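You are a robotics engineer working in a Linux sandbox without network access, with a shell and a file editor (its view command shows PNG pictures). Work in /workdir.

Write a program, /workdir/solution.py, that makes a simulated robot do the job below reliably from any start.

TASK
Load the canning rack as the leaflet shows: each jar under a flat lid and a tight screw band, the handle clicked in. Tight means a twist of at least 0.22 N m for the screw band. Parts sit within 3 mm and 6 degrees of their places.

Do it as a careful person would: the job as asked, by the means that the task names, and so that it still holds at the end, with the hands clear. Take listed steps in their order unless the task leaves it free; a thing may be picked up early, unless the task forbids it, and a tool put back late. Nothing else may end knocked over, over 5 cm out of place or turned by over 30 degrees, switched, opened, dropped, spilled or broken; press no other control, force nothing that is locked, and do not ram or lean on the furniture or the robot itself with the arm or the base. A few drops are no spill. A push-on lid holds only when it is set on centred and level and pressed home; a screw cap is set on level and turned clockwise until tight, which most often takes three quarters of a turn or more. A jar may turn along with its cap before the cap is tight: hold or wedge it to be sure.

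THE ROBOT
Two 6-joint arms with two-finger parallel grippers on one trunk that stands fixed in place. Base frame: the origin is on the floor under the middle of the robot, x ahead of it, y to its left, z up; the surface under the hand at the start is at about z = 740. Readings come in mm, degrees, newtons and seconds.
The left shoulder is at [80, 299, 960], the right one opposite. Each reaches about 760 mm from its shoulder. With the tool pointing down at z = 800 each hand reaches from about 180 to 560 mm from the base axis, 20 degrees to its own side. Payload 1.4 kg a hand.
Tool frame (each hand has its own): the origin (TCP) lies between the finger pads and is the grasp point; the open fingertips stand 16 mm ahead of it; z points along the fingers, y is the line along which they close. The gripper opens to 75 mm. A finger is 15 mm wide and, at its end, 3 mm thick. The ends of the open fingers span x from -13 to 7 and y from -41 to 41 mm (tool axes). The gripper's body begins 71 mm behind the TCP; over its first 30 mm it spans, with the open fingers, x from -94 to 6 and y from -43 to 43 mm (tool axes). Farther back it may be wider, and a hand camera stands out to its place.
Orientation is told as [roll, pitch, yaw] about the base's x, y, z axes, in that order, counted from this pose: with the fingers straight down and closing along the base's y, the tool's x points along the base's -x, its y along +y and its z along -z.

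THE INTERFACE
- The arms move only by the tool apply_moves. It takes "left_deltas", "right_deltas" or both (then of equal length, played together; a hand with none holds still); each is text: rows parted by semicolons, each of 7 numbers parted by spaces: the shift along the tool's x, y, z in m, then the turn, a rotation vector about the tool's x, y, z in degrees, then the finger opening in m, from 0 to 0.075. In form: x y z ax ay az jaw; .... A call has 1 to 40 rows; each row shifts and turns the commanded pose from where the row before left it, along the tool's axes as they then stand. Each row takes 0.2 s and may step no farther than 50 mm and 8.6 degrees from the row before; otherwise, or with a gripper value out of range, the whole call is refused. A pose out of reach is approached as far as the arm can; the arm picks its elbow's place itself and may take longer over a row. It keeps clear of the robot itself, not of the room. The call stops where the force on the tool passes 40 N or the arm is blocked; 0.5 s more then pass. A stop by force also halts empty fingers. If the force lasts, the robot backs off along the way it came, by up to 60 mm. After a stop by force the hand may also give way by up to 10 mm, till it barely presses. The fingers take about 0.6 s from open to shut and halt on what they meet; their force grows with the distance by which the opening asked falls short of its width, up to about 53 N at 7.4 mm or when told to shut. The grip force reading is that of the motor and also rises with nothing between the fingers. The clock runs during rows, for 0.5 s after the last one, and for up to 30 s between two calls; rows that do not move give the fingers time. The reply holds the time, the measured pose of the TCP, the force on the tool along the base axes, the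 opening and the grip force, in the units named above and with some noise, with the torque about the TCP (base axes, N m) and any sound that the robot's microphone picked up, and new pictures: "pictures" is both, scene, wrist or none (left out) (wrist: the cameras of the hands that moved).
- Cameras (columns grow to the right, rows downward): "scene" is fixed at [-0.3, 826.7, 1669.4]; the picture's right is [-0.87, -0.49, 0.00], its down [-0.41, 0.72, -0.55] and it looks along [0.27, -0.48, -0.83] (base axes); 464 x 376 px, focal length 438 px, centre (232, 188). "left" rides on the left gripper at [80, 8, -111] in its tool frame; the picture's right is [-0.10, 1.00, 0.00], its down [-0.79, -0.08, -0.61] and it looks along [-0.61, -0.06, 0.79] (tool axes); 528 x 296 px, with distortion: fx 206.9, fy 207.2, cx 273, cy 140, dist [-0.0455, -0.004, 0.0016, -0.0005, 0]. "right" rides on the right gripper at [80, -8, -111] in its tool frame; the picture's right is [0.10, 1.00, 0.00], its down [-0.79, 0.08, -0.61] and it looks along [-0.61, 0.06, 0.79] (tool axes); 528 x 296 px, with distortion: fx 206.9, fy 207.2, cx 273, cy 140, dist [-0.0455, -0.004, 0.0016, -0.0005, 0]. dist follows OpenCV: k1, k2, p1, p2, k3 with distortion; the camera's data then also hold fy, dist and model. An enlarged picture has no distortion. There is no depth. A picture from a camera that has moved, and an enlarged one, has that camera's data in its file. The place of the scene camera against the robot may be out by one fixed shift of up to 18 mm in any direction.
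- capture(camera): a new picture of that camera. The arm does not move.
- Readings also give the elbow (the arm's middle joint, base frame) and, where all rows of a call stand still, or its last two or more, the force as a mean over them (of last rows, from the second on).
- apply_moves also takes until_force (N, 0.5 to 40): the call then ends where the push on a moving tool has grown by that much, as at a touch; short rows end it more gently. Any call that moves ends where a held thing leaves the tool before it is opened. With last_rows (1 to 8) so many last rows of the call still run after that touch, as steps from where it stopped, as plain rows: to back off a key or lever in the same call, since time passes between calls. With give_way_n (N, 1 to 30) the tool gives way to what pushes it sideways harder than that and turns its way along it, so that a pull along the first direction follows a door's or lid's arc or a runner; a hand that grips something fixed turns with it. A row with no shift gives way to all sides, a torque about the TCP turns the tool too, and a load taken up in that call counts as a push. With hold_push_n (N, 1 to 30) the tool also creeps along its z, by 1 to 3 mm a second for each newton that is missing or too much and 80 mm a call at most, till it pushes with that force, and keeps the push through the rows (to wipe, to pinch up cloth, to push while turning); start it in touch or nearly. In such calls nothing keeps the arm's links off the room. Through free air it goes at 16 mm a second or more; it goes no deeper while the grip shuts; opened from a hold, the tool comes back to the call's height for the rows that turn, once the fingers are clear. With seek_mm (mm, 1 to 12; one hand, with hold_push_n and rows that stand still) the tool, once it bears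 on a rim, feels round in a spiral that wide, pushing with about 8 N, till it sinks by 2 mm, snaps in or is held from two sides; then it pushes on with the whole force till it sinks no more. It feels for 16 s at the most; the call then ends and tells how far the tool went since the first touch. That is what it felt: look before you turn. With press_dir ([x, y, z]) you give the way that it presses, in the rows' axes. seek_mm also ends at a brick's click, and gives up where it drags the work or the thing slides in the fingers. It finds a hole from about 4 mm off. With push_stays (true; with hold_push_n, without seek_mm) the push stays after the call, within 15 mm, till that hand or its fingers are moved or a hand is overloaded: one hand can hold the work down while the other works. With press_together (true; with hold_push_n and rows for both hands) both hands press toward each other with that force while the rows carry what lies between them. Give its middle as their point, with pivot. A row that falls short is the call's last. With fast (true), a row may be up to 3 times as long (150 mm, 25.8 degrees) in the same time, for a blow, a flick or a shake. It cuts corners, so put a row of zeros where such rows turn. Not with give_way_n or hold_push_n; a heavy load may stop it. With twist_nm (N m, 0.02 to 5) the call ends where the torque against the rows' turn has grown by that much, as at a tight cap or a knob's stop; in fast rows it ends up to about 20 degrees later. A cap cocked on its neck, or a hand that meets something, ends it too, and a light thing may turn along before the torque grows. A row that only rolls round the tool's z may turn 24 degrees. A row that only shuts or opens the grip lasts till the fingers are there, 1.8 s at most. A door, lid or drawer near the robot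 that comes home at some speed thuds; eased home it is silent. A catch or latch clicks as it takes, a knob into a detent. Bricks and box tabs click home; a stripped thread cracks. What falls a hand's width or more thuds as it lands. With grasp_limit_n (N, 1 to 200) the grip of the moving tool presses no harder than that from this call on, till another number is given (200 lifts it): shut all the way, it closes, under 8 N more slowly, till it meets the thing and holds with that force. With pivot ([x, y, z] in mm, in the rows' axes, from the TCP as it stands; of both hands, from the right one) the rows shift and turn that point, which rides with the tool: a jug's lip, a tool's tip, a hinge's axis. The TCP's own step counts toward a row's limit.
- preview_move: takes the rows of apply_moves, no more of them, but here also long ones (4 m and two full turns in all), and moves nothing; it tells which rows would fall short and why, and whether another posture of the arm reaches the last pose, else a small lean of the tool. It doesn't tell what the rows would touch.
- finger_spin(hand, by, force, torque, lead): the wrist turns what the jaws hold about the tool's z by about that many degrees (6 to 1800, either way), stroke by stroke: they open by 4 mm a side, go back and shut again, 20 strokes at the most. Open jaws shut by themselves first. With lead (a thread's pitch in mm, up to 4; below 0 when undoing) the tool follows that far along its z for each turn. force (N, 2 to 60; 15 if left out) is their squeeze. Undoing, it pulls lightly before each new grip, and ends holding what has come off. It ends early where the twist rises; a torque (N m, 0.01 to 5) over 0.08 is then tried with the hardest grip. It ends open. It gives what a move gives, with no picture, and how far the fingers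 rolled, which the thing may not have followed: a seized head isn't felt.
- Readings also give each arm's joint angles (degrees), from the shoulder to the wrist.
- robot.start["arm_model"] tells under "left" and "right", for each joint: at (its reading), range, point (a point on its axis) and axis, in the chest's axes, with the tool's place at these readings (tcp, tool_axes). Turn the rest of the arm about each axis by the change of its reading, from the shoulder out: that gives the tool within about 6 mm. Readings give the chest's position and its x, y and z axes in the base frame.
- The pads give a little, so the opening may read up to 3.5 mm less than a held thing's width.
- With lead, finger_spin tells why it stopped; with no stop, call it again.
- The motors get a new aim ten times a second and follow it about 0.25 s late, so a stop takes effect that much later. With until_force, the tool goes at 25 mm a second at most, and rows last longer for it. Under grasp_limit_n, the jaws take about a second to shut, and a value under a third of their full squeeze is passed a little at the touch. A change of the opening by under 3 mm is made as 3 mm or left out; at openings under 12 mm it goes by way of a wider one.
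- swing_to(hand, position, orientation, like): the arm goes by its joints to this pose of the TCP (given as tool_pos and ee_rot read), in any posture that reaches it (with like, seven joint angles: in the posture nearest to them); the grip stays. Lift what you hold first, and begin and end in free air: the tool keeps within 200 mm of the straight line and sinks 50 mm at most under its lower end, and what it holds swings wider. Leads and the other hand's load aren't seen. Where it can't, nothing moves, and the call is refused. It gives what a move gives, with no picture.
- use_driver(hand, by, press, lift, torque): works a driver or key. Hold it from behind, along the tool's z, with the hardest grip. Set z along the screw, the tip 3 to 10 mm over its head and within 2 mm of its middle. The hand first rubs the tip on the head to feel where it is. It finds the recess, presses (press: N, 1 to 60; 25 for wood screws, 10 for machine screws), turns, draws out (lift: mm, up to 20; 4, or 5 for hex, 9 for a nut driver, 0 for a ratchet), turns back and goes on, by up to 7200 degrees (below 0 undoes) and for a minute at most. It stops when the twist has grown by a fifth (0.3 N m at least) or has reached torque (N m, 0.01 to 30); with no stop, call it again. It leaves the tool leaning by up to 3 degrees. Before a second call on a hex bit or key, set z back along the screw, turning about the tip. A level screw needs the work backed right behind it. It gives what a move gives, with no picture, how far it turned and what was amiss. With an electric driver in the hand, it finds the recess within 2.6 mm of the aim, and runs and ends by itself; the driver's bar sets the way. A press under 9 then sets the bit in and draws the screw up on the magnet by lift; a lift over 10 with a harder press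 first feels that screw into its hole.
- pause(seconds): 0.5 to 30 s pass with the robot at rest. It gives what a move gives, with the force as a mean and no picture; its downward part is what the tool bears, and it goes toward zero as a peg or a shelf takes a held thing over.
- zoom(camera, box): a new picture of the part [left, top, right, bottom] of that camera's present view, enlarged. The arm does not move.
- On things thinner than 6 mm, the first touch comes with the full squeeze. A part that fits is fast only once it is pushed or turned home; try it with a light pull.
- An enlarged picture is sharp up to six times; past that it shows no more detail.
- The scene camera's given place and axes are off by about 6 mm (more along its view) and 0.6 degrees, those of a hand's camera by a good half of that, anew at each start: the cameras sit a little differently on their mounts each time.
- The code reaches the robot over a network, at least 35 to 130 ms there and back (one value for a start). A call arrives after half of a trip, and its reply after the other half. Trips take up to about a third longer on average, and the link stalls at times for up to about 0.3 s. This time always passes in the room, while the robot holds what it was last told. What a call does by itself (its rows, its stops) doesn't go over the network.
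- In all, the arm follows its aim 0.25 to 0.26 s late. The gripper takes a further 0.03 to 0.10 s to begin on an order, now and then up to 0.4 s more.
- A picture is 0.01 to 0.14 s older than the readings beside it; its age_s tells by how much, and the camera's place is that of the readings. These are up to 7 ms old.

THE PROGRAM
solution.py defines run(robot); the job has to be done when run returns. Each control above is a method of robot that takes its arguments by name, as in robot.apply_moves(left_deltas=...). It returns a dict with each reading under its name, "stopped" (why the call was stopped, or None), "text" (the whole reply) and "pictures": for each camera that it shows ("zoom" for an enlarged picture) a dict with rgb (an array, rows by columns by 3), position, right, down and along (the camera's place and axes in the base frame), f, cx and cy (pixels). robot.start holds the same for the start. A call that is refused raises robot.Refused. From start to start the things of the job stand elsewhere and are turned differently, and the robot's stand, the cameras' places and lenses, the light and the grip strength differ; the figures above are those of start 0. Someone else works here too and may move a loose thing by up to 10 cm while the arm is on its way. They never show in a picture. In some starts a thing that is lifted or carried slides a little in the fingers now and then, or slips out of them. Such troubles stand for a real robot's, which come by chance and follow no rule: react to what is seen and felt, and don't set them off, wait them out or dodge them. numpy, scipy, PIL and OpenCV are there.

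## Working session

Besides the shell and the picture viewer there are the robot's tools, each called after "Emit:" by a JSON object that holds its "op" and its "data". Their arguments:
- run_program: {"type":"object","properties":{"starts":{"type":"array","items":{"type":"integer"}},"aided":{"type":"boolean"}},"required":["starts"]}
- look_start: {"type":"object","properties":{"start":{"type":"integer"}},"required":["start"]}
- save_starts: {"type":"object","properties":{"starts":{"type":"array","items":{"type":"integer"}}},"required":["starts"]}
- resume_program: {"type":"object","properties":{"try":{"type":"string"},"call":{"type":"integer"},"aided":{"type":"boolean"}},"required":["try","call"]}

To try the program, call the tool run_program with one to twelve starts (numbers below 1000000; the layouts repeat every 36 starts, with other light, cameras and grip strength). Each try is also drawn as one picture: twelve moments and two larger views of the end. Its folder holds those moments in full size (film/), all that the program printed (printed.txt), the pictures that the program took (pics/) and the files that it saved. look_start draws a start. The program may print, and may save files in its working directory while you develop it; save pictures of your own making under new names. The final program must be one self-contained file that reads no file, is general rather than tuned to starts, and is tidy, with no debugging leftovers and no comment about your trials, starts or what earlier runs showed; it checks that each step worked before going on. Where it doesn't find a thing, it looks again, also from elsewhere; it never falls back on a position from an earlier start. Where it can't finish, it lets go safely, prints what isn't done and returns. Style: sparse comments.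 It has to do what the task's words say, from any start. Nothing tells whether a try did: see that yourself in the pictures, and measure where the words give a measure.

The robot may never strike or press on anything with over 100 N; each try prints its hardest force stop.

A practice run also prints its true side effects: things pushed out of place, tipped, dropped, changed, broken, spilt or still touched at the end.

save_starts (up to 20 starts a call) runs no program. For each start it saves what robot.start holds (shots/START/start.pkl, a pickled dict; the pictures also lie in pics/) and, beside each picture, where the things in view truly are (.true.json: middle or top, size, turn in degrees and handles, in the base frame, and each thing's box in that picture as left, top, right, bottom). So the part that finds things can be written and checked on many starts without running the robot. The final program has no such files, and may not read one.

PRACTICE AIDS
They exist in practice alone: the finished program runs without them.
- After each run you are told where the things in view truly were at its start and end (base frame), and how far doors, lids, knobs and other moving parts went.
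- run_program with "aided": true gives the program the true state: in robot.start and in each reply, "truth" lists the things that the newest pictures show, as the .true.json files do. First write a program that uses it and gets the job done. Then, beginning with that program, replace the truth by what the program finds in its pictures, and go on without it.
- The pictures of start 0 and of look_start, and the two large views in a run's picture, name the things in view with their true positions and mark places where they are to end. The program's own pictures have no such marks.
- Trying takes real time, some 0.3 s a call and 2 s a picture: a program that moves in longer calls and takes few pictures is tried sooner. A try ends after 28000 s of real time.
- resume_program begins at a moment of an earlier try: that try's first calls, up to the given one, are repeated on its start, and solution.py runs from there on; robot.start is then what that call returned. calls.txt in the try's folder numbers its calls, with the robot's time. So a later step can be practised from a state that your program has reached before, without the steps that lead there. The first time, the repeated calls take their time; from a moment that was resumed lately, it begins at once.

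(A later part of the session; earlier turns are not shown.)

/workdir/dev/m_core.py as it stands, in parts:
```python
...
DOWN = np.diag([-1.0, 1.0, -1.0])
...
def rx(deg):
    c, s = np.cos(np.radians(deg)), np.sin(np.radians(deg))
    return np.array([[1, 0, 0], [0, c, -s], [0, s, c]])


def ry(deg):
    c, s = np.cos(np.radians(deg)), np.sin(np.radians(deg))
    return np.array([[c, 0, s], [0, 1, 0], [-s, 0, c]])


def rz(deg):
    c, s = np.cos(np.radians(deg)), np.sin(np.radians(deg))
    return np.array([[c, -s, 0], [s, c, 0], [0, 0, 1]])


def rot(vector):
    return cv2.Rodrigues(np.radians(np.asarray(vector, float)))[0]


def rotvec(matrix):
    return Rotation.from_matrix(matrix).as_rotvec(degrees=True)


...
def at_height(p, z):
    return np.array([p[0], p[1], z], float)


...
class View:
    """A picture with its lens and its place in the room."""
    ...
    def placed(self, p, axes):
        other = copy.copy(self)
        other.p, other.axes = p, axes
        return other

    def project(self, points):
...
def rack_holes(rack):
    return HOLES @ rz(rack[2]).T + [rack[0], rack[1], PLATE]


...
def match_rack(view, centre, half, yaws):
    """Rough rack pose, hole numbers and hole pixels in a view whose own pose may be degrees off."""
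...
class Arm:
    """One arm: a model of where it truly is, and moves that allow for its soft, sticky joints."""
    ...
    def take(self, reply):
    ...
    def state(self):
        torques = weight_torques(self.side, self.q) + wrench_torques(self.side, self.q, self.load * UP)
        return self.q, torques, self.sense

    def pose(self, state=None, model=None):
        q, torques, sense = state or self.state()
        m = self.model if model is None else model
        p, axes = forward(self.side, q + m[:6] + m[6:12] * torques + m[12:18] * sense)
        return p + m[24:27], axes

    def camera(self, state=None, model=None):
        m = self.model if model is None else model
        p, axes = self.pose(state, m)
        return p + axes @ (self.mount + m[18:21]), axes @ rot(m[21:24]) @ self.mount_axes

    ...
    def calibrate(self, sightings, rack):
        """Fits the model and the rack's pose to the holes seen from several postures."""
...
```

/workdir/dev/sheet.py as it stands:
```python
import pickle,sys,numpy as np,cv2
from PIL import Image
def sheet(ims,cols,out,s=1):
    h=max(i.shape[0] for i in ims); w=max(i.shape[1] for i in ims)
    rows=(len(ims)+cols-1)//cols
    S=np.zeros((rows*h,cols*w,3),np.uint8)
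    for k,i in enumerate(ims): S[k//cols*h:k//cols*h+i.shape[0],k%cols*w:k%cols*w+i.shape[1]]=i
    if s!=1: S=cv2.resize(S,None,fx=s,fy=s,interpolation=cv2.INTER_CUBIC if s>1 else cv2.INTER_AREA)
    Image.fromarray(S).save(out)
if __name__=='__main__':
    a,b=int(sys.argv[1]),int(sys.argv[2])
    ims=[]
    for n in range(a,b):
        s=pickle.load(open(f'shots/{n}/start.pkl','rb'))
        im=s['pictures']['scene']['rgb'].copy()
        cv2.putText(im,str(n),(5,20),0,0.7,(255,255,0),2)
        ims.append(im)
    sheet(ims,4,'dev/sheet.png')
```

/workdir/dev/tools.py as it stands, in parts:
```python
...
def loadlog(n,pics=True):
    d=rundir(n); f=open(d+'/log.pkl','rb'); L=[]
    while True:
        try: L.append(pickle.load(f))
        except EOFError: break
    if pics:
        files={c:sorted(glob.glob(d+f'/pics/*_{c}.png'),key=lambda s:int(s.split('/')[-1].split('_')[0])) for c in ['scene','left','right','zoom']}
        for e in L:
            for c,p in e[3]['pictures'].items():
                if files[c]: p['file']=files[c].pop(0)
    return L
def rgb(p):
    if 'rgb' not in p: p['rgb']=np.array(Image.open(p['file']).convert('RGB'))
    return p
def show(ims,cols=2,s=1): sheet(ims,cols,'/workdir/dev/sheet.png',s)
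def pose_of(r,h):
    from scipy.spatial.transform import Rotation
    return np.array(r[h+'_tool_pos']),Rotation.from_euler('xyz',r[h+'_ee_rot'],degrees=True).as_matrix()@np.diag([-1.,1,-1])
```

```bash
cd /workdir/dev; cat > data.py <<'EOF'
from tools import *
import os
exec(open('/workdir/dev/m_core.py').read())
class Fake:
    def __init__(s,start): s.start=start
def replay(run,start=None):
    """list of dicts: n, hand, note, view(with prior pose), state, truth"""
    L=loadlog(run); st=start or L[0][3]
    arms={h:Arm(Fake(st),h) for h in ('left','right')}; out=[]
    for n,name,kw,r in L[1:]:
        for h in arms:
            if h+'_tool_pos' in r: arms[h].take(r)
        for c,p in r['pictures'].items():
            h=kw.get('camera')
            if h in arms: out.append(dict(n=n,hand=h,note=r['note'],view=View(rgb(p),*arms[h].camera()),state=arms[h].state(),truth=r.get('truth'),width=arms[h].width,zoom=c=='zoom'))
    T={}
    for e in L:
        for t in e[3].get('truth') or []: T[(t['name'],tuple(t['centre']))]=t
    return arms,out,list(T.values())
def place(arms,out):
    for e in out: e['view']=e['view'].placed(*arms[e['hand']].camera(e['state'])); e['pose']=arms[e['hand']].pose(e['state'])
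STARTS=[0,1,2,4,6,7,10,12,16,18]
EOF
cat > b1.py <<'EOF'
from data import *
import time
M={}
for s in STARTS:
    arms,out,T=replay((16,s)); r=[t for t in T if 'rack' in t['name']][0]; rack=np.array([*r['centre'][:2],r['yaw']%60]); true=rack.copy()
    for h in ('left','right'):
        S=[]; t0=time.time(); arm=arms[h]
        for e in out:
            if e['hand']==h and e['note'] in('rack','first'):
                v=e['view'].placed(*arm.camera(e['state']))
                f=match_rack(v,rack,190,rack[2]+np.array([-6,-3,0,3,6]))
                if f:
                    S.append((v,e['state'],*f[1:]))
                    if len(S) in(1,2,4): rk,rms=arm.calibrate(S,rack); rack=rk if h=='left' else rack
        if S:
            rk,rms=arm.calibrate(S,rack); print(s,h,len(S),sum(e['hand']==h and e['note'] in('rack','first') for e in out),rk-true,round(rms,2),round(time.time()-t0),arm.model[:12],arm.model[18:])
        else: print(s,h,'none')
        M[s,h]=arm.model
        if h=='left': M[s]=rk
    print('   ',[(t['name'][:5],t['centre'],t['tilt'],int(np.hypot(t['centre'][0]-60,t['centre'][1]-300)),int(np.hypot(t['centre'][0]-60,t['centre'][1]+300))) for t in T if 'band' in t['name'] and t['centre'][2]!=757 or t['name'] not in('canning rack','filled jelly jar','flat jar lid','screw band')],sum('band' in t['name'] for t in T))
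pickle.dump(M,open('M16.pkl','wb'))
EOF
python b1.py
```

```text
0 left 9 10 [-3.01  1.    0.84] 0.41 2 [ 0.03 -0.94 -0.84  2.91  1.44  1.95  0.   -0.13 -0.04 -0.63 -0.55 -0.  ] [ 1.8   2.14  1.76  0.27 -0.23 -0.07  7.79 -2.29 -4.15]
0 right 5 6 [ 3.45 -2.2  -0.85] 0.28 1 [ 0.06 -0.9  -0.72  1.14  2.01  1.54 -0.   -0.03 -0.03 -0.68 -0.7   0.  ] [ 0.07 -1.13  1.24  0.13  0.02  0.05  0.    3.99 -4.35]
    [] 3
1 left 8 11 [0.33 1.18 0.29] 0.35 2 [-0.01 -0.7   0.05 -2.9  -0.21  0.47  0.   -0.1  -0.04 -0.07 -0.74  0.  ] [-6.19  0.71 -0.26  0.55 -0.42 -0.03 -9.99  0.81  2.99]
1 right 6 6 [ 3.77 -2.45 -0.9 ] 0.28 1 [ 0.05 -0.18 -0.01  1.61  2.12  3.13 -0.   -0.04 -0.03 -0.56 -0.69 -0.  ] [ 1.6   1.68  0.55 -0.46 -0.09 -0.02  6.8   3.2   0.5 ]
    [] 3
2 left 9 12 [-1.05 -3.4   0.01] 0.57 2 [-0.06 -0.1  -0.82  3.12 -1.39  0.85  0.   -0.07  0.    0.34 -0.69  0.  ] [ 0.28  1.4   1.36 -0.57 -0.53 -0.05  8.43  4.01 -2.8 ]
2 right 5 6 [ 4.47 -4.84 -0.47] 0.21 1 [ 0.05 -1.01  0.03  1.33  2.06  2.52 -0.   -0.02 -0.02 -0.41 -0.7   0.  ] [-0.26  0.17  1.99 -0.3  -0.15  0.02  4.25  3.46 -6.99]
    [] 3
4 left 9 10 [-3.81 -1.21  0.83] 0.39 2 [ 0.02 -2.13 -1.84  0.63  0.43 -0.78  0.   -0.19 -0.01 -0.37 -0.81  0.  ] [ -2.62  -0.48  -4.94   0.37  -0.15   0.02  -8.15  -1.58 -16.1 ]
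4 right 6 6 [-0.19 -1.26 -0.38] 0.31 1 [ 0.02 -0.67 -1.17  2.96  0.7   0.36  0.   -0.08 -0.03 -0.76 -0.69 -0.  ] [ 4.52 -1.36 -1.02 -0.29 -0.04  0.04  5.66  1.5  -3.02]
    [('screw', [628.0, -25.0, 753.0], 13, 654, 631)] 4
6 left 13 13 [-0.27  0.75  0.37] 0.55 2 [ 0.04 -0.57  0.55  0.4   1.63  2.12 -0.   -0.1   0.05 -0.48 -0.76  0.  ] [ 6.14  4.4  -5.3  -0.03 -0.21 -0.09  3.46 -2.67  4.74]
6 right 6 6 [-2.52 -1.75 -0.47] 0.36 1 [-0.02 -1.21 -0.97 -1.54  0.58  3.85 -0.   -0.04 -0.03 -0.69 -0.67  0.  ] [  2.46  -0.28   0.52  -0.18  -0.22   0.04 -12.35  -1.09  -8.25]
    [] 3
7 left 9 14 [-2.4  -2.39 -0.95] 0.42 2 [-0.01 -0.06 -0.23 -0.25 -1.45 -4.   -0.   -0.06  0.01 -0.   -0.72 -0.  ] [ 3.01  5.58 -5.37  0.71 -0.67 -0.04 -1.8   0.98 -0.14]
7 right 5 6 [ 0.23 -2.99 -1.36] 0.32 1 [-0.08 -0.76  0.11  3.66 -0.9   5.02 -0.   -0.03 -0.02 -0.49 -0.71  0.  ] [-4.08  0.32  0.24 -0.17 -0.42  0.03 14.26 -5.56 -6.08]
    [] 3
10 left 12 13 [-0.91 -1.39  0.17] 0.69 2 [ 0.   -2.21  2.7   1.39 -0.86 -3.55 -0.   -0.18  0.29 -0.7  -0.83  0.  ] [-2.57 -0.52 -1.29  0.06  0.18  0.04 11.43 -0.19  0.83]
10 right 6 6 [ 0.21 -3.21 -0.1 ] 0.25 1 [ 0.05 -0.72 -1.67 -0.38  0.45 -3.63 -0.   -0.01 -0.   -0.6  -0.68 -0.  ] [  4.01  -1.6    3.74  -0.38   0.16   0.   -11.7    3.49 -10.55]
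    [] 3
12 left 12 13 [1.24 1.62 1.26] 0.54 2 [ 0.1  -1.75  1.64 -0.01  3.22  1.5   0.   -0.14  0.   -0.53 -0.71  0.  ] [ 3.3  -3.03  0.6  -0.04 -0.1   0.05  7.61 -7.04  5.34]
12 right 6 6 [-3.49  0.3   0.71] 0.25 1 [-0.03 -0.46 -0.22  0.28 -0.37  1.43 -0.    0.02 -0.03 -0.59 -0.7  -0.  ] [-1.36  0.56  2.02 -0.17  0.01  0.   -0.65 -1.85 -7.08]
    [] 3
16 left 13 13 [ 0.4  -0.53  0.03] 0.69 2 [-0.02 -0.58  6.95  2.07  0.03  2.76 -0.   -0.07  1.28 -2.11 -0.7   0.  ] [ 1.43  0.65 -0.75 -0.18 -0.44 -0.04 13.61  1.73  4.06]
16 right 5 6 [ 3.82 -3.61 -0.99] 0.28 1 [ 0.02 -1.34 -0.5   1.43  0.28 -0.76  0.   -0.05 -0.03 -0.73 -0.69 -0.  ] [ 5.2  -6.83  0.02  0.08  0.19  0.07  1.88  1.2  -4.51]
    [] 3
18 left 11 14 [-2.22 -1.75  0.23] 0.44 2 [-0.04 -0.22  0.48  2.53 -0.8   0.94  0.   -0.08 -0.02 -0.21 -0.67  0.  ] [ 3.49 -2.54  2.88 -0.07 -0.38  0.05 13.61  2.61  4.8 ]
18 right 5 6 [ 0.04 -2.11 -0.13] 0.27 1 [-0.08 -0.77 -0.15  2.61 -2.24  0.17  0.   -0.04 -0.03 -0.72 -0.7  -0.  ] [-2.71  0.17  0.51 -0.61 -0.03  0.    9.16 -5.71 -3.11]
    [] 3
```

```bash
cd /workdir/dev; cat > b2.py <<'EOF'
from data import *
M=pickle.load(open('M16.pkl','rb'))
s=16
arms,out,T=replay((16,s))
for h in arms: arms[h].model=M[s,h]
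place(arms,out); rack=M[s]
for e in out:
    if e['note']=='tile' and e['n']>50: print(e['n'],[t['name'][:6] for t in e['truth']])
for s in (16,10,2):
  arms,out,T=replay((16,s))
  for h in arms: arms[h].model=M[s,h]
  place(arms,out); rack=M[s]
  for e in out:
    if e['hand']=='left' and e['note'] in ('rack','first'):
        v=e['view']; f=match_rack(v,rack,190,rack[2]+np.array([-6,-3,0,3,6]))
        if f:
            d=(v.project(rack_holes(rack)[f[1]])-f[2])*207/v.focal[0]
            print(s,e['n'],e['state'][0].round(0),len(d),int(np.linalg.norm(v.p-at_height(rack,747))),d.mean(0),d.std(0),round(v.focal[0]))
arms,out,T=replay((16,16))
show([e['view'].rgb for e in out if e['hand']=='left' and not e['zoom']],3,1)
EOF
python b2.py
```

```text
51 ['cannin', 'filled', 'flat j', 'filled', 'flat j', 'filled', 'flat j', 'filled', 'flat j', 'filled', 'flat j', 'filled', 'flat j', 'screw ', 'screw ', 'screw ']
52 ['cannin', 'filled', 'flat j', 'filled', 'flat j', 'filled', 'flat j', 'filled', 'flat j', 'filled', 'flat j', 'filled', 'flat j', 'screw ', 'screw ', 'screw ']
56 ['cannin', 'filled', 'flat j', 'filled', 'flat j', 'filled', 'flat j', 'filled', 'flat j', 'filled', 'flat j', 'filled', 'flat j', 'screw ', 'screw ', 'screw ']
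57 ['cannin', 'filled', 'flat j', 'filled', 'flat j', 'filled', 'flat j', 'filled', 'flat j', 'filled', 'flat j', 'filled', 'flat j', 'screw ', 'screw ', 'screw ']
58 ['cannin', 'filled', 'flat j', 'filled', 'flat j', 'filled', 'flat j', 'filled', 'flat j', 'filled', 'flat j', 'filled', 'flat j', 'screw ', 'screw ', 'screw ']
70 ['cannin', 'filled', 'flat j', 'filled', 'flat j', 'filled', 'flat j', 'filled', 'flat j', 'filled', 'flat j', 'filled', 'flat j', 'screw ', 'screw ', 'screw ']
71 ['cannin', 'filled', 'flat j', 'filled', 'flat j', 'filled', 'flat j', 'filled', 'flat j', 'filled', 'flat j', 'filled', 'flat j', 'screw ', 'screw ', 'screw ']
72 ['cannin', 'filled', 'flat j', 'filled', 'flat j', 'filled', 'flat j', 'filled', 'flat j', 'filled', 'flat j', 'filled', 'flat j', 'screw ', 'screw ', 'screw ']
76 ['cannin', 'filled', 'flat j', 'filled', 'flat j', 'filled', 'flat j', 'filled', 'flat j', 'filled', 'flat j', 'filled', 'flat j', 'screw ', 'screw ', 'screw ']
77 ['cannin', 'filled', 'flat j', 'filled', 'flat j', 'filled', 'flat j', 'filled', 'flat j', 'filled', 'flat j', 'filled', 'flat j', 'screw ', 'screw ', 'screw ']
78 ['cannin', 'filled', 'flat j', 'filled', 'flat j', 'filled', 'flat j', 'filled', 'flat j', 'filled', 'flat j', 'filled', 'flat j', 'screw ', 'screw ', 'screw ']
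16 3 [ 8. 16. 81. 83. 89. -0.] 15 446 [ 1.01 -0.23] [0.17 0.18] 207
16 8 [-25.  13.  87.  79.  90.   0.] 24 487 [-0.14 -0.19] [0.32 0.31] 454
16 11 [-55.   9.  92.  78.  90.  -0.] 17 562 [-0.02  0.36] [0.5  0.51] 469
16 19 [-21.  32.  60.  73.  90.   1.] 16 431 [-0.38  0.29] [0.35 0.42] 444
16 25 [14. 49. 43. 84. 96. 71.] 24 315 [-0.01  0.38] [0.23 0.36] 447
16 29 [ 14.  23. 100.  31.  91.   1.] 24 263 [-1.08 -0.27] [0.93 0.5 ] 415
16 32 [ 15.  46.  49.  83.  87. -68.] 25 317 [ 0.39 -0.14] [0.17 0.14] 441
16 35 [14. 62. 31. 82. 90.  1.] 23 260 [-0.71 -0.31] [0.43 0.2 ] 416
16 38 [38. 13. 94. 73. 90. -0.] 19 437 [-0.24 -0.42] [0.36 0.15] 460
16 41 [62. 13. 94. 72. 90.  0.] 22 483 [-0.15  0.49] [0.45 0.59] 419
16 49 [41. 36. 64. 64. 90. -0.] 13 367 [0.92 0.46] [0.26 0.51] 460
16 55 [27. 35. 65. 58. 90. -0.] 14 316 [0.66 0.08] [0.5  0.53] 365
16 61 [39. 39. 61. 80. 90. 74.] 15 438 [ 1.77 -0.07] [0.34 0.27] 622
10 3 [ 8. 16. 81. 83. 90.  0.] 18 419 [0.37 0.06] [0.29 0.33] 207
10 8 [-25.  13.  87.  79.  90.   0.] 25 464 [ 0.07 -0.14] [0.43 0.36] 401
10 11 [-55.   9.  92.  78.  90.   0.] 14 536 [-0.18  0.15] [0.83 0.17] 612
10 19 [-22.  32.  59.  72.  90.   0.] 13 426 [-0.32  0.25] [0.35 0.48] 472
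10 25 [13. 35. 68. 76. 90. 66.] 26 314 [0.18 0.43] [0.41 0.24] 432
10 29 [ 18.  12. 115.  27.  91.   1.] 24 258 [-1.25  0.11] [0.82 0.4 ] 409
10 32 [ 21.  32.  73.  74.  90. -65.] 24 314 [ 0.64 -0.25] [0.42 0.38] 426
10 35 [17. 46. 61. 71. 90.  1.] 22 260 [-0.46 -0.17] [0.43 0.29] 405
10 38 [38. 13. 94. 73. 90. -0.] 24 392 [-0.26 -0.31] [0.53 0.25] 403
10 41 [63. 13. 94. 72. 90. -0.] 18 432 [-0.16  0.43] [1.22 0.44] 446
10 55 [28. 36. 64. 58. 90. -0.] 13 286 [1.72 0.03] [0.24 0.32] 273
10 61 [39. 39. 60. 80. 90. 74.] 19 404 [ 0.39 -0.26] [0.39 0.41] 520
2 8 [-25.  13.  87.  79.  90.   0.] 18 506 [0.34 0.11] [0.27 0.25] 587
2 11 [-55.   9.  92.  78.  90.   0.] 26 582 [-0.21 -0.04] [0.51 0.41] 361
2 20 [-22.  32.  60.  72.  90.   0.] 22 432 [0.22 0.03] [0.3  0.31] 503
2 26 [ 6. 34. 82. 37. 90.  1.] 21 256 [0.01 0.05] [0.32 0.31] 408
2 29 [ 6. 62. 32. 73. 90.  1.] 17 248 [-1.56 -0.05] [0.68 0.36] 408
2 32 [38. 13. 94. 73. 89. -0.] 23 482 [-0.06 -0.2 ] [0.43 0.4 ] 451
2 35 [62. 13. 94. 72. 90. -0.] 15 539 [-0.07  0.12] [0.58 0.5 ] 465
2 49 [28. 35. 65. 58. 90. -0.] 15 352 [0.7  0.08] [0.3  0.65] 421
2 55 [39. 39. 61. 80. 90. 74.] 17 503 [ 0.05 -0.01] [0.28 0.29] 802
```

View /workdir/dev/sheet.png

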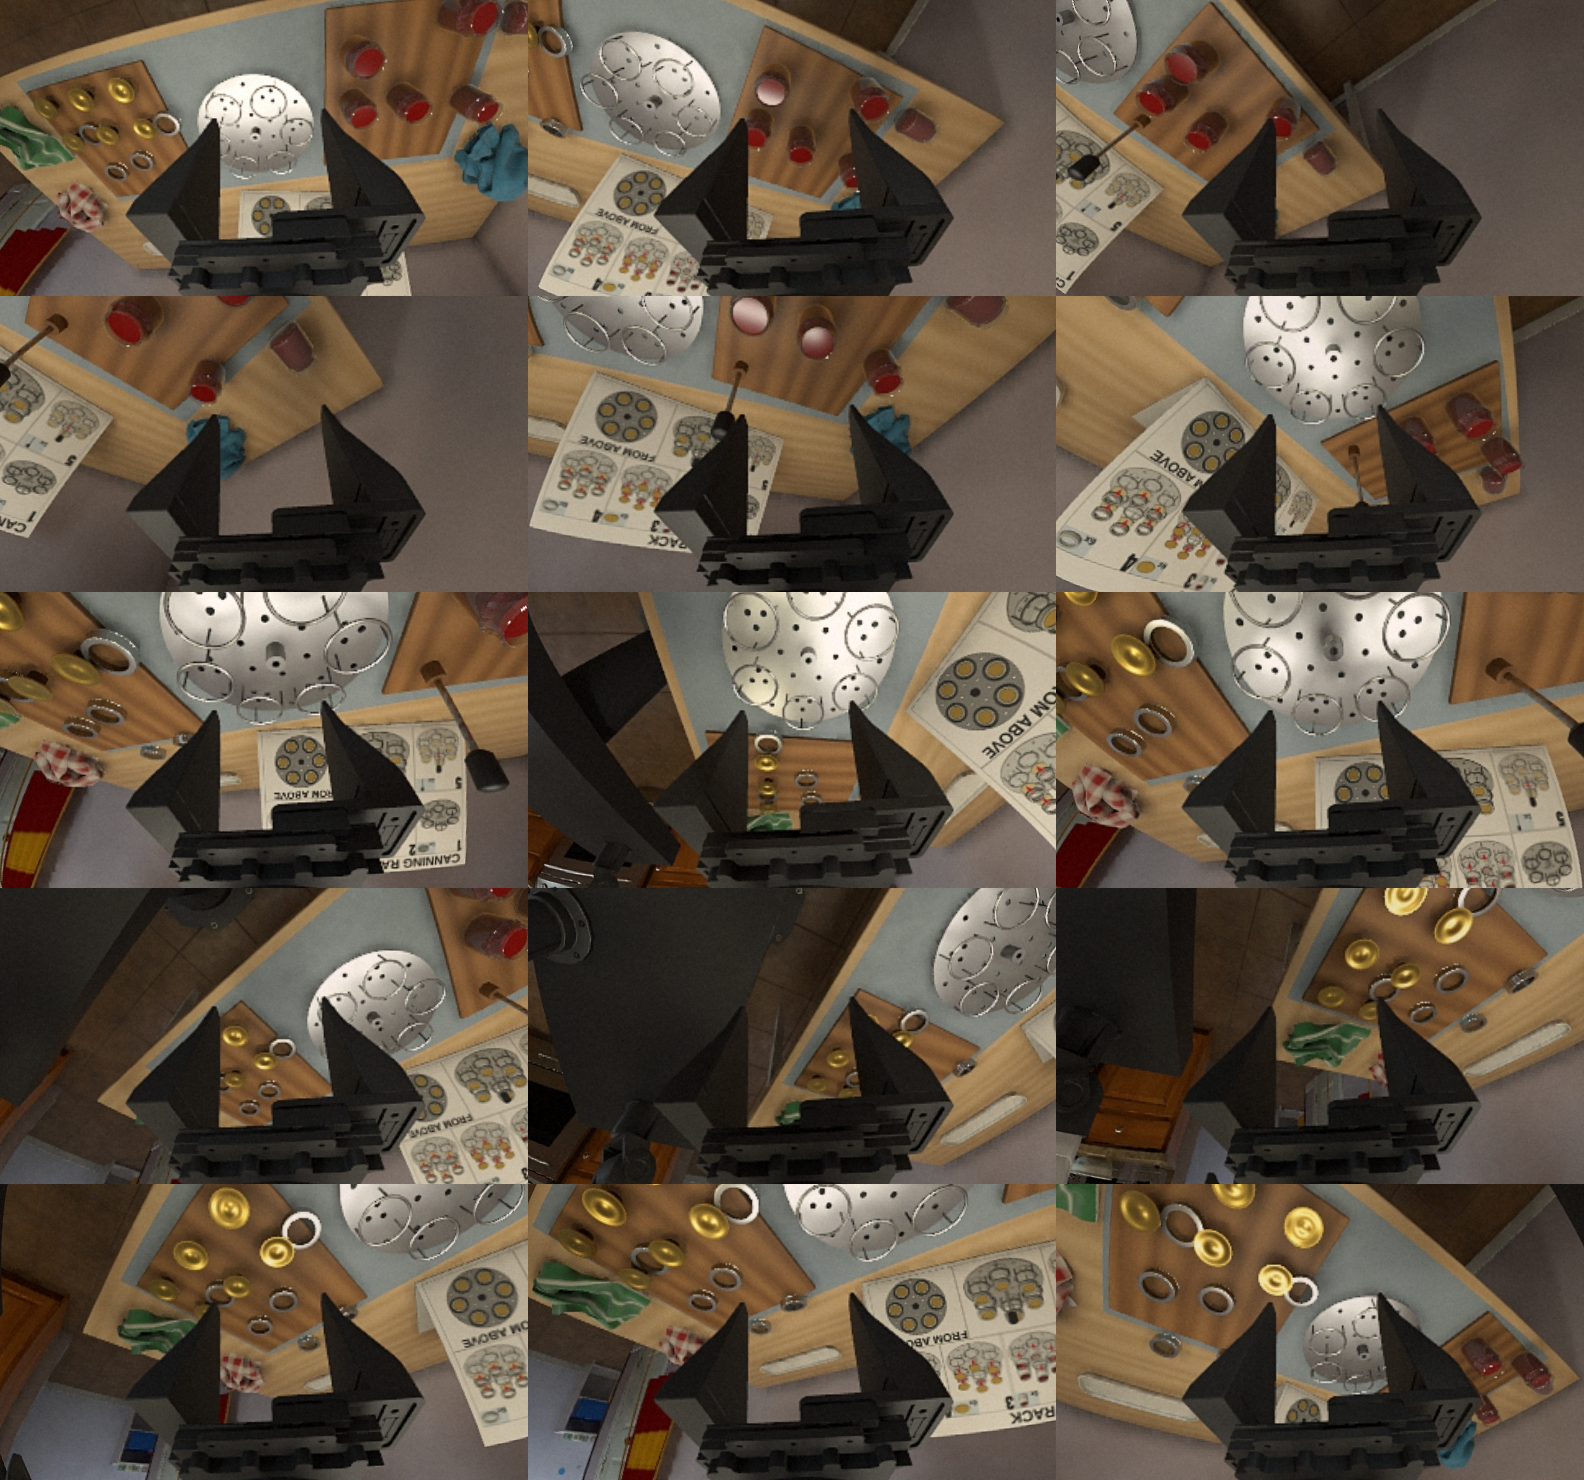

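```bash
cd /workdir/dev; cat > b3.py <<'EOF'
from data import *
M=pickle.load(open('M16.pkl','rb'))
for s in (16,10):
  arms,out,T=replay((16,s)); L=loadlog((16,s),False); P={e[0]:e for e in L}
  for h in arms: arms[h].model=M[s,h]
  place(arms,out); rack=M[s]
  for a,e in zip(out,out[1:]):
    if e['hand']=='left' and e['note']=='rack':
        r=[]
        for v in (a['view'],e['view']):
            f=match_rack(v,rack,190,rack[2]+np.array([-6,-3,0,3,6]))
            if f: r.append(((v.project(rack_holes(rack)[f[1]])-f[2])*207/v.focal[0]).mean(0))
        p0=P[a['n']][3]['pictures']['left']; p1=P[e['n']][3]['pictures']['zoom']
        A0,A1=[np.array([p[k] for k in('right','down','along')]).T for p in (p0,p1)]
        print(s,e['n'],r,P[e['n']][2]['box'],[round(float(p1[k]),2) for k in('f','cx','cy')],e['view'].rgb.shape,rotvec(A0.T@A1),e['state'][2])
print({k:v for k,v in p0.items() if k!='rgb'}); print({k:v for k,v in p1.items() if k!='rgb'})
EOF
python b3.py
```

```text
16 8 [array([-0.14, -0.19])] [57, 32, 198, 156] [453.5, 605.1, 259.6] (296, 528, 3) [-0.  0. -0.] [-1. -1.  1. -1.  1.  1.]
16 11 [array([-0.02,  0.36])] [0, 0, 80, 94] [468.9, 887.1, 406.4] (296, 528, 3) [-0. -0.  0.] [-1. -1.  1. -1.  1. -1.]
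16 19 [array([-0.38,  0.29])] [1, 0, 177, 73] [444.1, 737.2, 412.3] (296, 528, 3) [-0.  0. -0.] [ 1.  1. -1.  1. -1.  1.]
16 25 [array([0.22, 0.81]), array([-0.01,  0.38])] [182, 0, 379, 131] [446.9, 246.3, 315.3] (296, 528, 3) [ 0. -0. -0.] [ 1.  1. -1.  1.  1.  1.]
16 29 [array([-0.83, -0.17]), array([-1.08, -0.27])] [151, 0, 402, 121] [414.6, 255.8, 314.6] (296, 528, 3) [ 0. -0. -0.] [ 1. -1.  1. -1. -1. -1.]
16 32 [array([0.85, 0.32]), array([ 0.39, -0.14])] [183, 0, 376, 133] [441.1, 248.8, 310.9] (296, 528, 3) [-0. -0.  0.] [ 1.  1. -1.  1. -1. -1.]
16 35 [array([-0.36,  0.18]), array([-0.71, -0.31])] [156, 0, 406, 138] [416.1, 245.8, 298.5] (296, 528, 3) [ 0.  0. -0.] [-1.  1. -1. -1.  1.  1.]
16 38 [array([-0.24, -0.42])] [311, 45, 458, 171] [459.7, 2.9, 224.9] (296, 528, 3) [ 0. -0.  0.] [ 1. -1.  1. -1.  1. -1.]
16 41 [array([-0.15,  0.49])] [416, 0, 528, 118] [419.2, -195.4, 342.2] (296, 528, 3) [-0.  0.  0.] [ 1.    0.1  -0.13 -1.    1.    0.22]
16 49 [array([0.92, 0.46])] [341, 0, 528, 65] [459.7, -153.3, 420.0] (296, 528, 3) [-0.01  0.   -0.  ] [-1.   -1.    1.   -1.    0.64 -0.66]
16 55 [array([0.66, 0.08])] [247, 0, 509, 69] [365.4, 46.8, 354.1] (296, 528, 3) [-0.01 -0.   -0.  ] [-1.   -1.    1.   -1.    1.   -0.91]
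16 61 [array([ 1.77, -0.07])] [252, 110, 384, 207] [622.1, 125.5, 91.7] (296, 528, 3) [ 0. -0. -0.] [ 1.    1.   -1.    1.    0.55  1.  ]
10 8 [array([ 0.07, -0.14])] [42, 0, 196, 133] [401.1, 593.7, 309.9] (296, 528, 3) [-0.01  0.   -0.  ] [-1. -1.  1. -1.  1.  1.]
10 11 [array([-0.18,  0.15])] [0, 0, 90, 65] [611.9, 1061.5, 530.3] (296, 528, 3) [ 0.  0. -0.] [-1. -1.  1. -1.  1.  1.]
10 19 [array([-0.32,  0.25])] [0, 0, 161, 37] [471.6, 790.4, 473.3] (296, 528, 3) [ 0. -0. -0.] [ 1.    1.   -1.    1.   -0.66  1.  ]
10 25 [array([0.39, 0.83]), array([0.18, 0.43])] [178, 0, 375, 136] [431.9, 255.8, 304.4] (296, 528, 3) [ 0. -0. -0.] [1.   1.   1.   1.   0.26 1.  ]
10 29 [array([-0.58,  0.12]), array([-1.25,  0.11])] [149, 0, 403, 119] [409.4, 256.9, 314.5] (296, 528, 3) [ 0. -0. -0.] [ 1. -1.  1. -1.  1. -1.]
10 32 [array([1.15, 0.02]), array([ 0.64, -0.25])] [184, 0, 375, 138] [425.9, 249.5, 300.2] (296, 528, 3) [ 0.  0. -0.] [ 1.  1. -1.  1. -1. -1.]
10 35 [array([-0.05,  0.39]), array([-0.46, -0.17])] [158, 0, 402, 144] [405.0, 248.4, 288.4] (296, 528, 3) [ 0.  0. -0.] [-1.  1. -1. -1. -1.  1.]
10 38 [array([0.1 , 0.02]), array([-0.26, -0.31])] [288, 14, 445, 157] [402.8, 70.2, 262.4] (296, 528, 3) [ 0. -0. -0.] [ 1. -1.  1.  1. -1. -1.]
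10 41 [array([-0.16,  0.43])] [380, 0, 528, 109] [445.9, -183.6, 364.0] (296, 528, 3) [-0. -0. -0.] [ 1.   -1.    0.13 -0.93  0.67 -0.99]
10 49 [] [300, 0, 528, 40] [391.3, -51.9, 403.5] (296, 528, 3) [-0.  0. -0.] [-1.    1.   -1.    0.09  1.   -1.  ]
10 55 [array([1.72, 0.03])] [183, 0, 528, 41] [273.3, 123.0, 326.4] (296, 528, 3) [-0.  0.  0.] [-1.    0.43  1.   -1.    1.   -0.97]
10 61 [array([ 0.39, -0.26])] [262, 75, 407, 190] [519.5, 104.6, 168.1] (296, 528, 3) [-0.  0.  0.] [ 1.   1.  -1.   1.   0.8  1. ]
{'position': array([ 294.7,  -42.8, 1051.8]), 'right': array([-0.5 ,  0.87, -0.  ]), 'down': array([0.68, 0.39, 0.62]), 'along': array([ 0.54,  0.3 , -0.79]), 'f': 206.9, 'cx': 273.0, 'cy': 140.0, 'fy': 207.2, 'dist': array([-0.05, -0.  ,  0.  , -0.  ,  0.  ]), 'model': 'radial', 'age_s': 0.024}
{'position': array([ 294.7,  -42.8, 1051.8]), 'right': array([-0.5 ,  0.87, -0.  ]), 'down': array([0.68, 0.39, 0.62]), 'along': array([ 0.54,  0.3 , -0.79]), 'f': 519.5, 'cx': 104.6, 'cy': 168.1, 'age_s': 0.051}
```

```bash
cd /workdir/dev; cat > b4.py <<'EOF'
from data import *
M=pickle.load(open('M16.pkl','rb')); D={}
for s in STARTS:
  arms,out,T=replay((16,s))
  for h in arms: arms[h].model=M[s,h]
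  place(arms,out); rack=M[s]; S=[]
  for e in out:
    if e['hand']=='left' and e['note']=='rack':
        v=e['view']; f=match_rack(v,rack,190,rack[2]+np.array([-6,-3,0,3,6]))
        if f: v.rgb=None; S.append((v.focal,v.centre,v.dist,e['state'],f[1],f[2]))
  D[s]=(S,rack,arms['left'].mount,arms['left'].mount_axes)
pickle.dump(D,open('D16.pkl','wb'))
EOF
python b4.py; cat > b5.py <<'EOF'
from data import *
D=pickle.load(open('D16.pkl','rb'))
def fk(q,dh):
    side=1; e=dh
    r1=rot(e[0:3])@rz(-q[0]); r2=r1@rot(e[3:6])@ry(q[1]); r3=r2@rot(e[6:9])@ry(q[2]-90); r4=r3@rot(e[9:12])@ry(q[3]-90); r5=r4@rot(e[12:15])@rx(q[4]-90); r6=r5@rot(e[15:18])@rz(q[5])@DOWN
    p=np.array([60,300,960.])+r1@([20,0,0]+e[18:21])+r2@([0,0,264]+e[21:24])+r3@([245,0,60]+e[24:27])+r4@([0,0,-74]+e[27:30])+r5@e[30:33]
    return p+r6@[44,0,166.33],r6
def fit(s,groups,verbose=False):
    S,rack,mount,ma=D[s]
    sig=dict(rot=np.full(18,.3),off=np.full(15,1.),sin=np.full(12,.5),tanh=np.full(6,.3),play=np.full(6,.2),flex=np.array([0,.1,.1,.5,.5,2]),f=np.array([.005,.005]),base=np.array([1.,1.]))
    names=list(groups); idx=np.cumsum([30]+[len(sig[g]) for g in names])
    def mis(x,split=False):
        m=Arm.PRIOR+x[:27]*Arm.SPREAD; H=rack_holes(rack+x[27:30]); g={k:np.zeros(len(v)) for k,v in sig.items()}
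        for k,a,b in zip(names,idx,idx[1:]): g[k]=x[a:b]*sig[k]
        out=[]
        for f,c,_,(q,t,se),ids,px in S:
            qq=q+m[:6]+(m[6:12]+g['flex'])*t+(m[12:18]+g['play'])*se+g['sin'][:6]*np.sin(np.radians(q))+g['sin'][6:]*np.cos(np.radians(q))+g['tanh']*np.tanh(t/.03)
            dh=np.r_[g['rot'],g['off']]; dh[:2]+=g['base']
            p,A=fk(qq,dh); cp=p+m[24:27]+A@(mount+m[18:21]); cA=A@rot(m[21:24])@ma
            cc=(H[ids]-cp)@cA; out.append(((cc[:,:2]/cc[:,2:]*f*(1+g['f'])+c-px)*207/f[0]))
        if split: return out,m,g
        return np.r_[np.concatenate(out).ravel()/.4,x[:27],x[30:],x[27:29]/5]
    r=least_squares(mis,np.zeros(idx[-1]),max_nfev=12); out,m,g=mis(r.x,True)
    if verbose: print(s,m[:18].round(2),m[18:].round(1),{k:g[k].round(3 if k=='f' else 2) for k in names})
    return np.sqrt(np.mean(np.concatenate(out)**2)),np.sqrt(np.mean([o.mean(0)**2 for o in out]))
if __name__=='__main__':
  for G in ([],['rot'],['off'],['sin'],['tanh'],['play'],['flex'],['f'],['base']):
    r=np.array([fit(s,G) for s in (6,10,12,16,18)]); print(G,r[:,0],r[:,1])
EOF
python b5.py
```

```text
[] [0.55 0.68 0.53 0.69 0.44] [0.31 0.49 0.29 0.6  0.26]
['rot'] [0.35 0.4  0.33 0.49 0.3 ] [0.11 0.28 0.15 0.37 0.1 ]
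['off'] [0.54 0.65 0.52 0.61 0.42] [0.31 0.46 0.28 0.46 0.24]
['sin'] [0.49 0.55 0.48 0.55 0.38] [0.26 0.36 0.22 0.34 0.16]
['tanh'] [0.53 0.68 0.52 0.68 0.38] [0.28 0.49 0.27 0.58 0.17]
['play'] [0.55 0.68 0.53 0.68 0.43] [0.3  0.46 0.27 0.58 0.25]
['flex'] [0.54 0.67 0.53 0.66 0.43] [0.31 0.48 0.28 0.56 0.26]
['f'] [0.55 0.66 0.53 0.62 0.43] [0.31 0.47 0.28 0.48 0.26]
['base'] [0.47 0.55 0.42 0.65 0.37] [0.3  0.47 0.25 0.57 0.25]
```

```bash
cd /workdir/dev; cat > b6.py <<'EOF'
from b5 import *
import b5
for s in STARTS: 
    S,rack,mount,ma=D[s]
    r=fit(s,['rot'],True); print('   ',np.round(r,2))
EOF
python b6.py | sed 's/array//g' | cut -c1-420
```

```text
0 [ 0.    0.36 -0.61  1.63  0.31  1.31 -0.   -0.1  -0.06 -0.7  -0.52 -0.   -0.18 -0.09 -0.   -0.05 -0.06 -0.04] [ 1.4 -0.8  4.2 -0.4 -0.2  0.   2.8 -0.2 -1.3] {'rot': ([-0.03, -1.07, -0.  ,  0.1 ,  0.01,  0.03, -0.07, -0.02,  0.19,  0.41,  0.02, -0.06,  0.  ,  0.2 ,  0.07,  0.  ,  0.2 ,  0.01])}
    [0.25 0.07]
1 [-0.02 -0.25  0.68 -3.56 -0.92  0.3   0.   -0.08 -0.02 -0.41 -0.78  0.   -0.16 -0.06 -0.01 -0.05 -0.04 -0.1 ] [ -7.1  -2.1   3.6  -0.1  -0.2   0.  -12.5   2.5   4. ] {'rot': ([ 0.2 , -1.05,  0.  ,  0.06, -0.01,  0.  , -0.16,  0.03, -0.13,  0.37, -0.04,  0.05, -0.01,  0.01, -0.03, -0.01, -0.01,  0.  ])}
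    [0.19 0.02]
2 [ 0.02 -0.59  0.18  2.72 -1.41  0.64  0.   -0.12  0.06 -0.09 -0.68  0.   -0.01 -0.04 -0.04 -0.03  0.08  0.02] [-0.5  1.1  5.5 -0.6 -0.4 -0.   6.2 -1.4 -4.7] {'rot': ([-0.02, -0.84, -0.  , -0.81, -0.02,  0.05, -0.01,  0.01,  0.46,  0.57,  0.03,  0.46, -0.01, -0.06,  0.02, -0.01, -0.07,  0.01])}
    [0.31 0.08]
4 [ 0.07  0.13 -0.5  -1.46 -0.36 -1.18  0.   -0.08  0.02 -0.25 -1.02  0.   -0.14 -0.03 -0.03 -0.06  0.06 -0.05] [ -3.5  -0.4  -2.6   0.1   0.    0.  -12.3  -1.1  -9. ] {'rot': ([ 0.22, -1.34, -0.01,  0.04,  0.01, -0.02, -0.09, -0.02,  0.02,  0.42, -0.01, -0.14, -0.  ,  0.14, -0.05, -0.  ,  0.1 , -0.01])}
    [0.24 0.07]
6 [ 0.02 -0.51 -0.18  0.78  0.72  2.19  0.   -0.11  0.   -0.71 -0.78 -0.   -0.11 -0.1   0.01 -0.04  0.07 -0.01] [ 6.2  2.6 -3.2 -0.4 -0.3 -0.1  0.4 -1.2 -2.7] {'rot': ([ 0.03, -1.06, -0.  ,  0.07, -0.02, -0.02, -0.02, -0.01, -0.09,  0.61,  0.01, -0.14,  0.01,  0.05,  0.03,  0.01,  0.04,  0.02])}
    [0.35 0.11]
7 [ 0.03 -0.17  0.1  -0.52 -1.46 -3.68  0.   -0.07  0.01 -0.29 -0.84 -0.   -0.02 -0.06 -0.02 -0.01 -0.05 -0.06] [ 1.7  5.3 -3.1  0.6 -0.5 -0.1 -3.9 -1.1 -3.3] {'rot': ([-0.01, -0.84, -0.  ,  0.15, -0.01, -0.02, -0.39,  0.  ,  0.07,  0.34, -0.01,  0.06, -0.01,  0.19, -0.14, -0.01,  0.02, -0.04])}
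    [0.27 0.07]
10 [-0.04 -1.37  1.31  0.96 -1.46 -3.4  -0.   -0.16  0.11 -0.99 -1.07  0.   -0.14 -0.17 -0.04 -0.01  0.03  0.03] [-1.2 -2.3  2.7 -0.4 -0.   0.1  6.3  0.2 -4.7] {'rot': ([ 0.23, -1.51,  0.  , -0.68, -0.06,  0.02, -0.16,  0.05, -0.17,  0.86,  0.01,  0.12, -0.01,  0.39, -0.13, -0.01,  0.32, -0.03])}
    [0.4  0.28]
12 [ 0.11 -1.17  0.89  0.23  2.54  1.53  0.   -0.15 -0.01 -0.77 -0.74 -0.   -0.16 -0.11 -0.   -0.06  0.02 -0.04] [ 3.4 -3.8  2.  -0.2 -0.1  0.1  3.2 -6.8 -2.1] {'rot': ([-0.45, -1.19, -0.01, -0.06, -0.05,  0.04, -0.27,  0.04,  0.17,  0.71,  0.  ,  0.26,  0.03,  0.04, -0.03,  0.03,  0.1 ,  0.02])}
    [0.33 0.15]
16 [ 0.13 -1.68  2.29  1.57 -0.52  3.06  0.   -0.16  0.21 -1.43 -0.66  0.   -0.15 -0.07 -0.13 -0.18  0.16 -0.03] [ 1.1  2.   6.  -0.  -0.2 -0.1  8.5 -8.4  5.3] {'rot': ([-0.33, -0.57, -0.01, -0.37, -0.07, -0.08, -0.65,  0.09,  1.26,  1.14,  0.02,  0.86, -0.01,  0.09, -0.62, -0.01, -0.04,  0.03])}
    [0.49 0.37]
18 [ 0.   -0.53  1.19  2.37 -0.77  1.23  0.   -0.1   0.02 -0.54 -0.76  0.    0.01 -0.06 -0.09 -0.09  0.03  0.01] [ 1.3 -1.1  5.   0.1 -0.1  0.  10.2 -1.3  1.9] {'rot': ([ 0.1 , -0.83, -0.  ,  0.02, -0.02, -0.05, -0.32,  0.05,  0.12,  0.49,  0.02,  0.16, -0.01,  0.02, -0.04, -0.01, -0.25,  0.01])}
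    [0.3 0.1]
```

```bash
cd /workdir/dev; cat > b7.py <<'EOF'
from tools import *
ims=[]
for run,n,b in ((10,11,(170,90,400,260)),(10,17,(170,100,400,270)),(10,28,(150,80,380,250)),(10,35,(150,70,380,240)),(10,41,(150,90,380,260)),(9,23,(150,70,380,240)),(13,27,(150,110,380,280)),(10,66,(150,110,380,280)),(9,114,(150,110,380,280))):
    L=loadlog(run); e=[e for e in L if e[0]==n][0]; im=rgb(list(e[3]['pictures'].values())[0])['rgb'][b[1]:b[3],b[0]:b[2]]
    ims.append(cv2.resize((255*(im/255)**.7).astype(np.uint8),None,fx=2.3,fy=2.3,interpolation=cv2.INTER_CUBIC))
show(ims,3,1)
EOF
python b7.py
```

```text
(no output)
```

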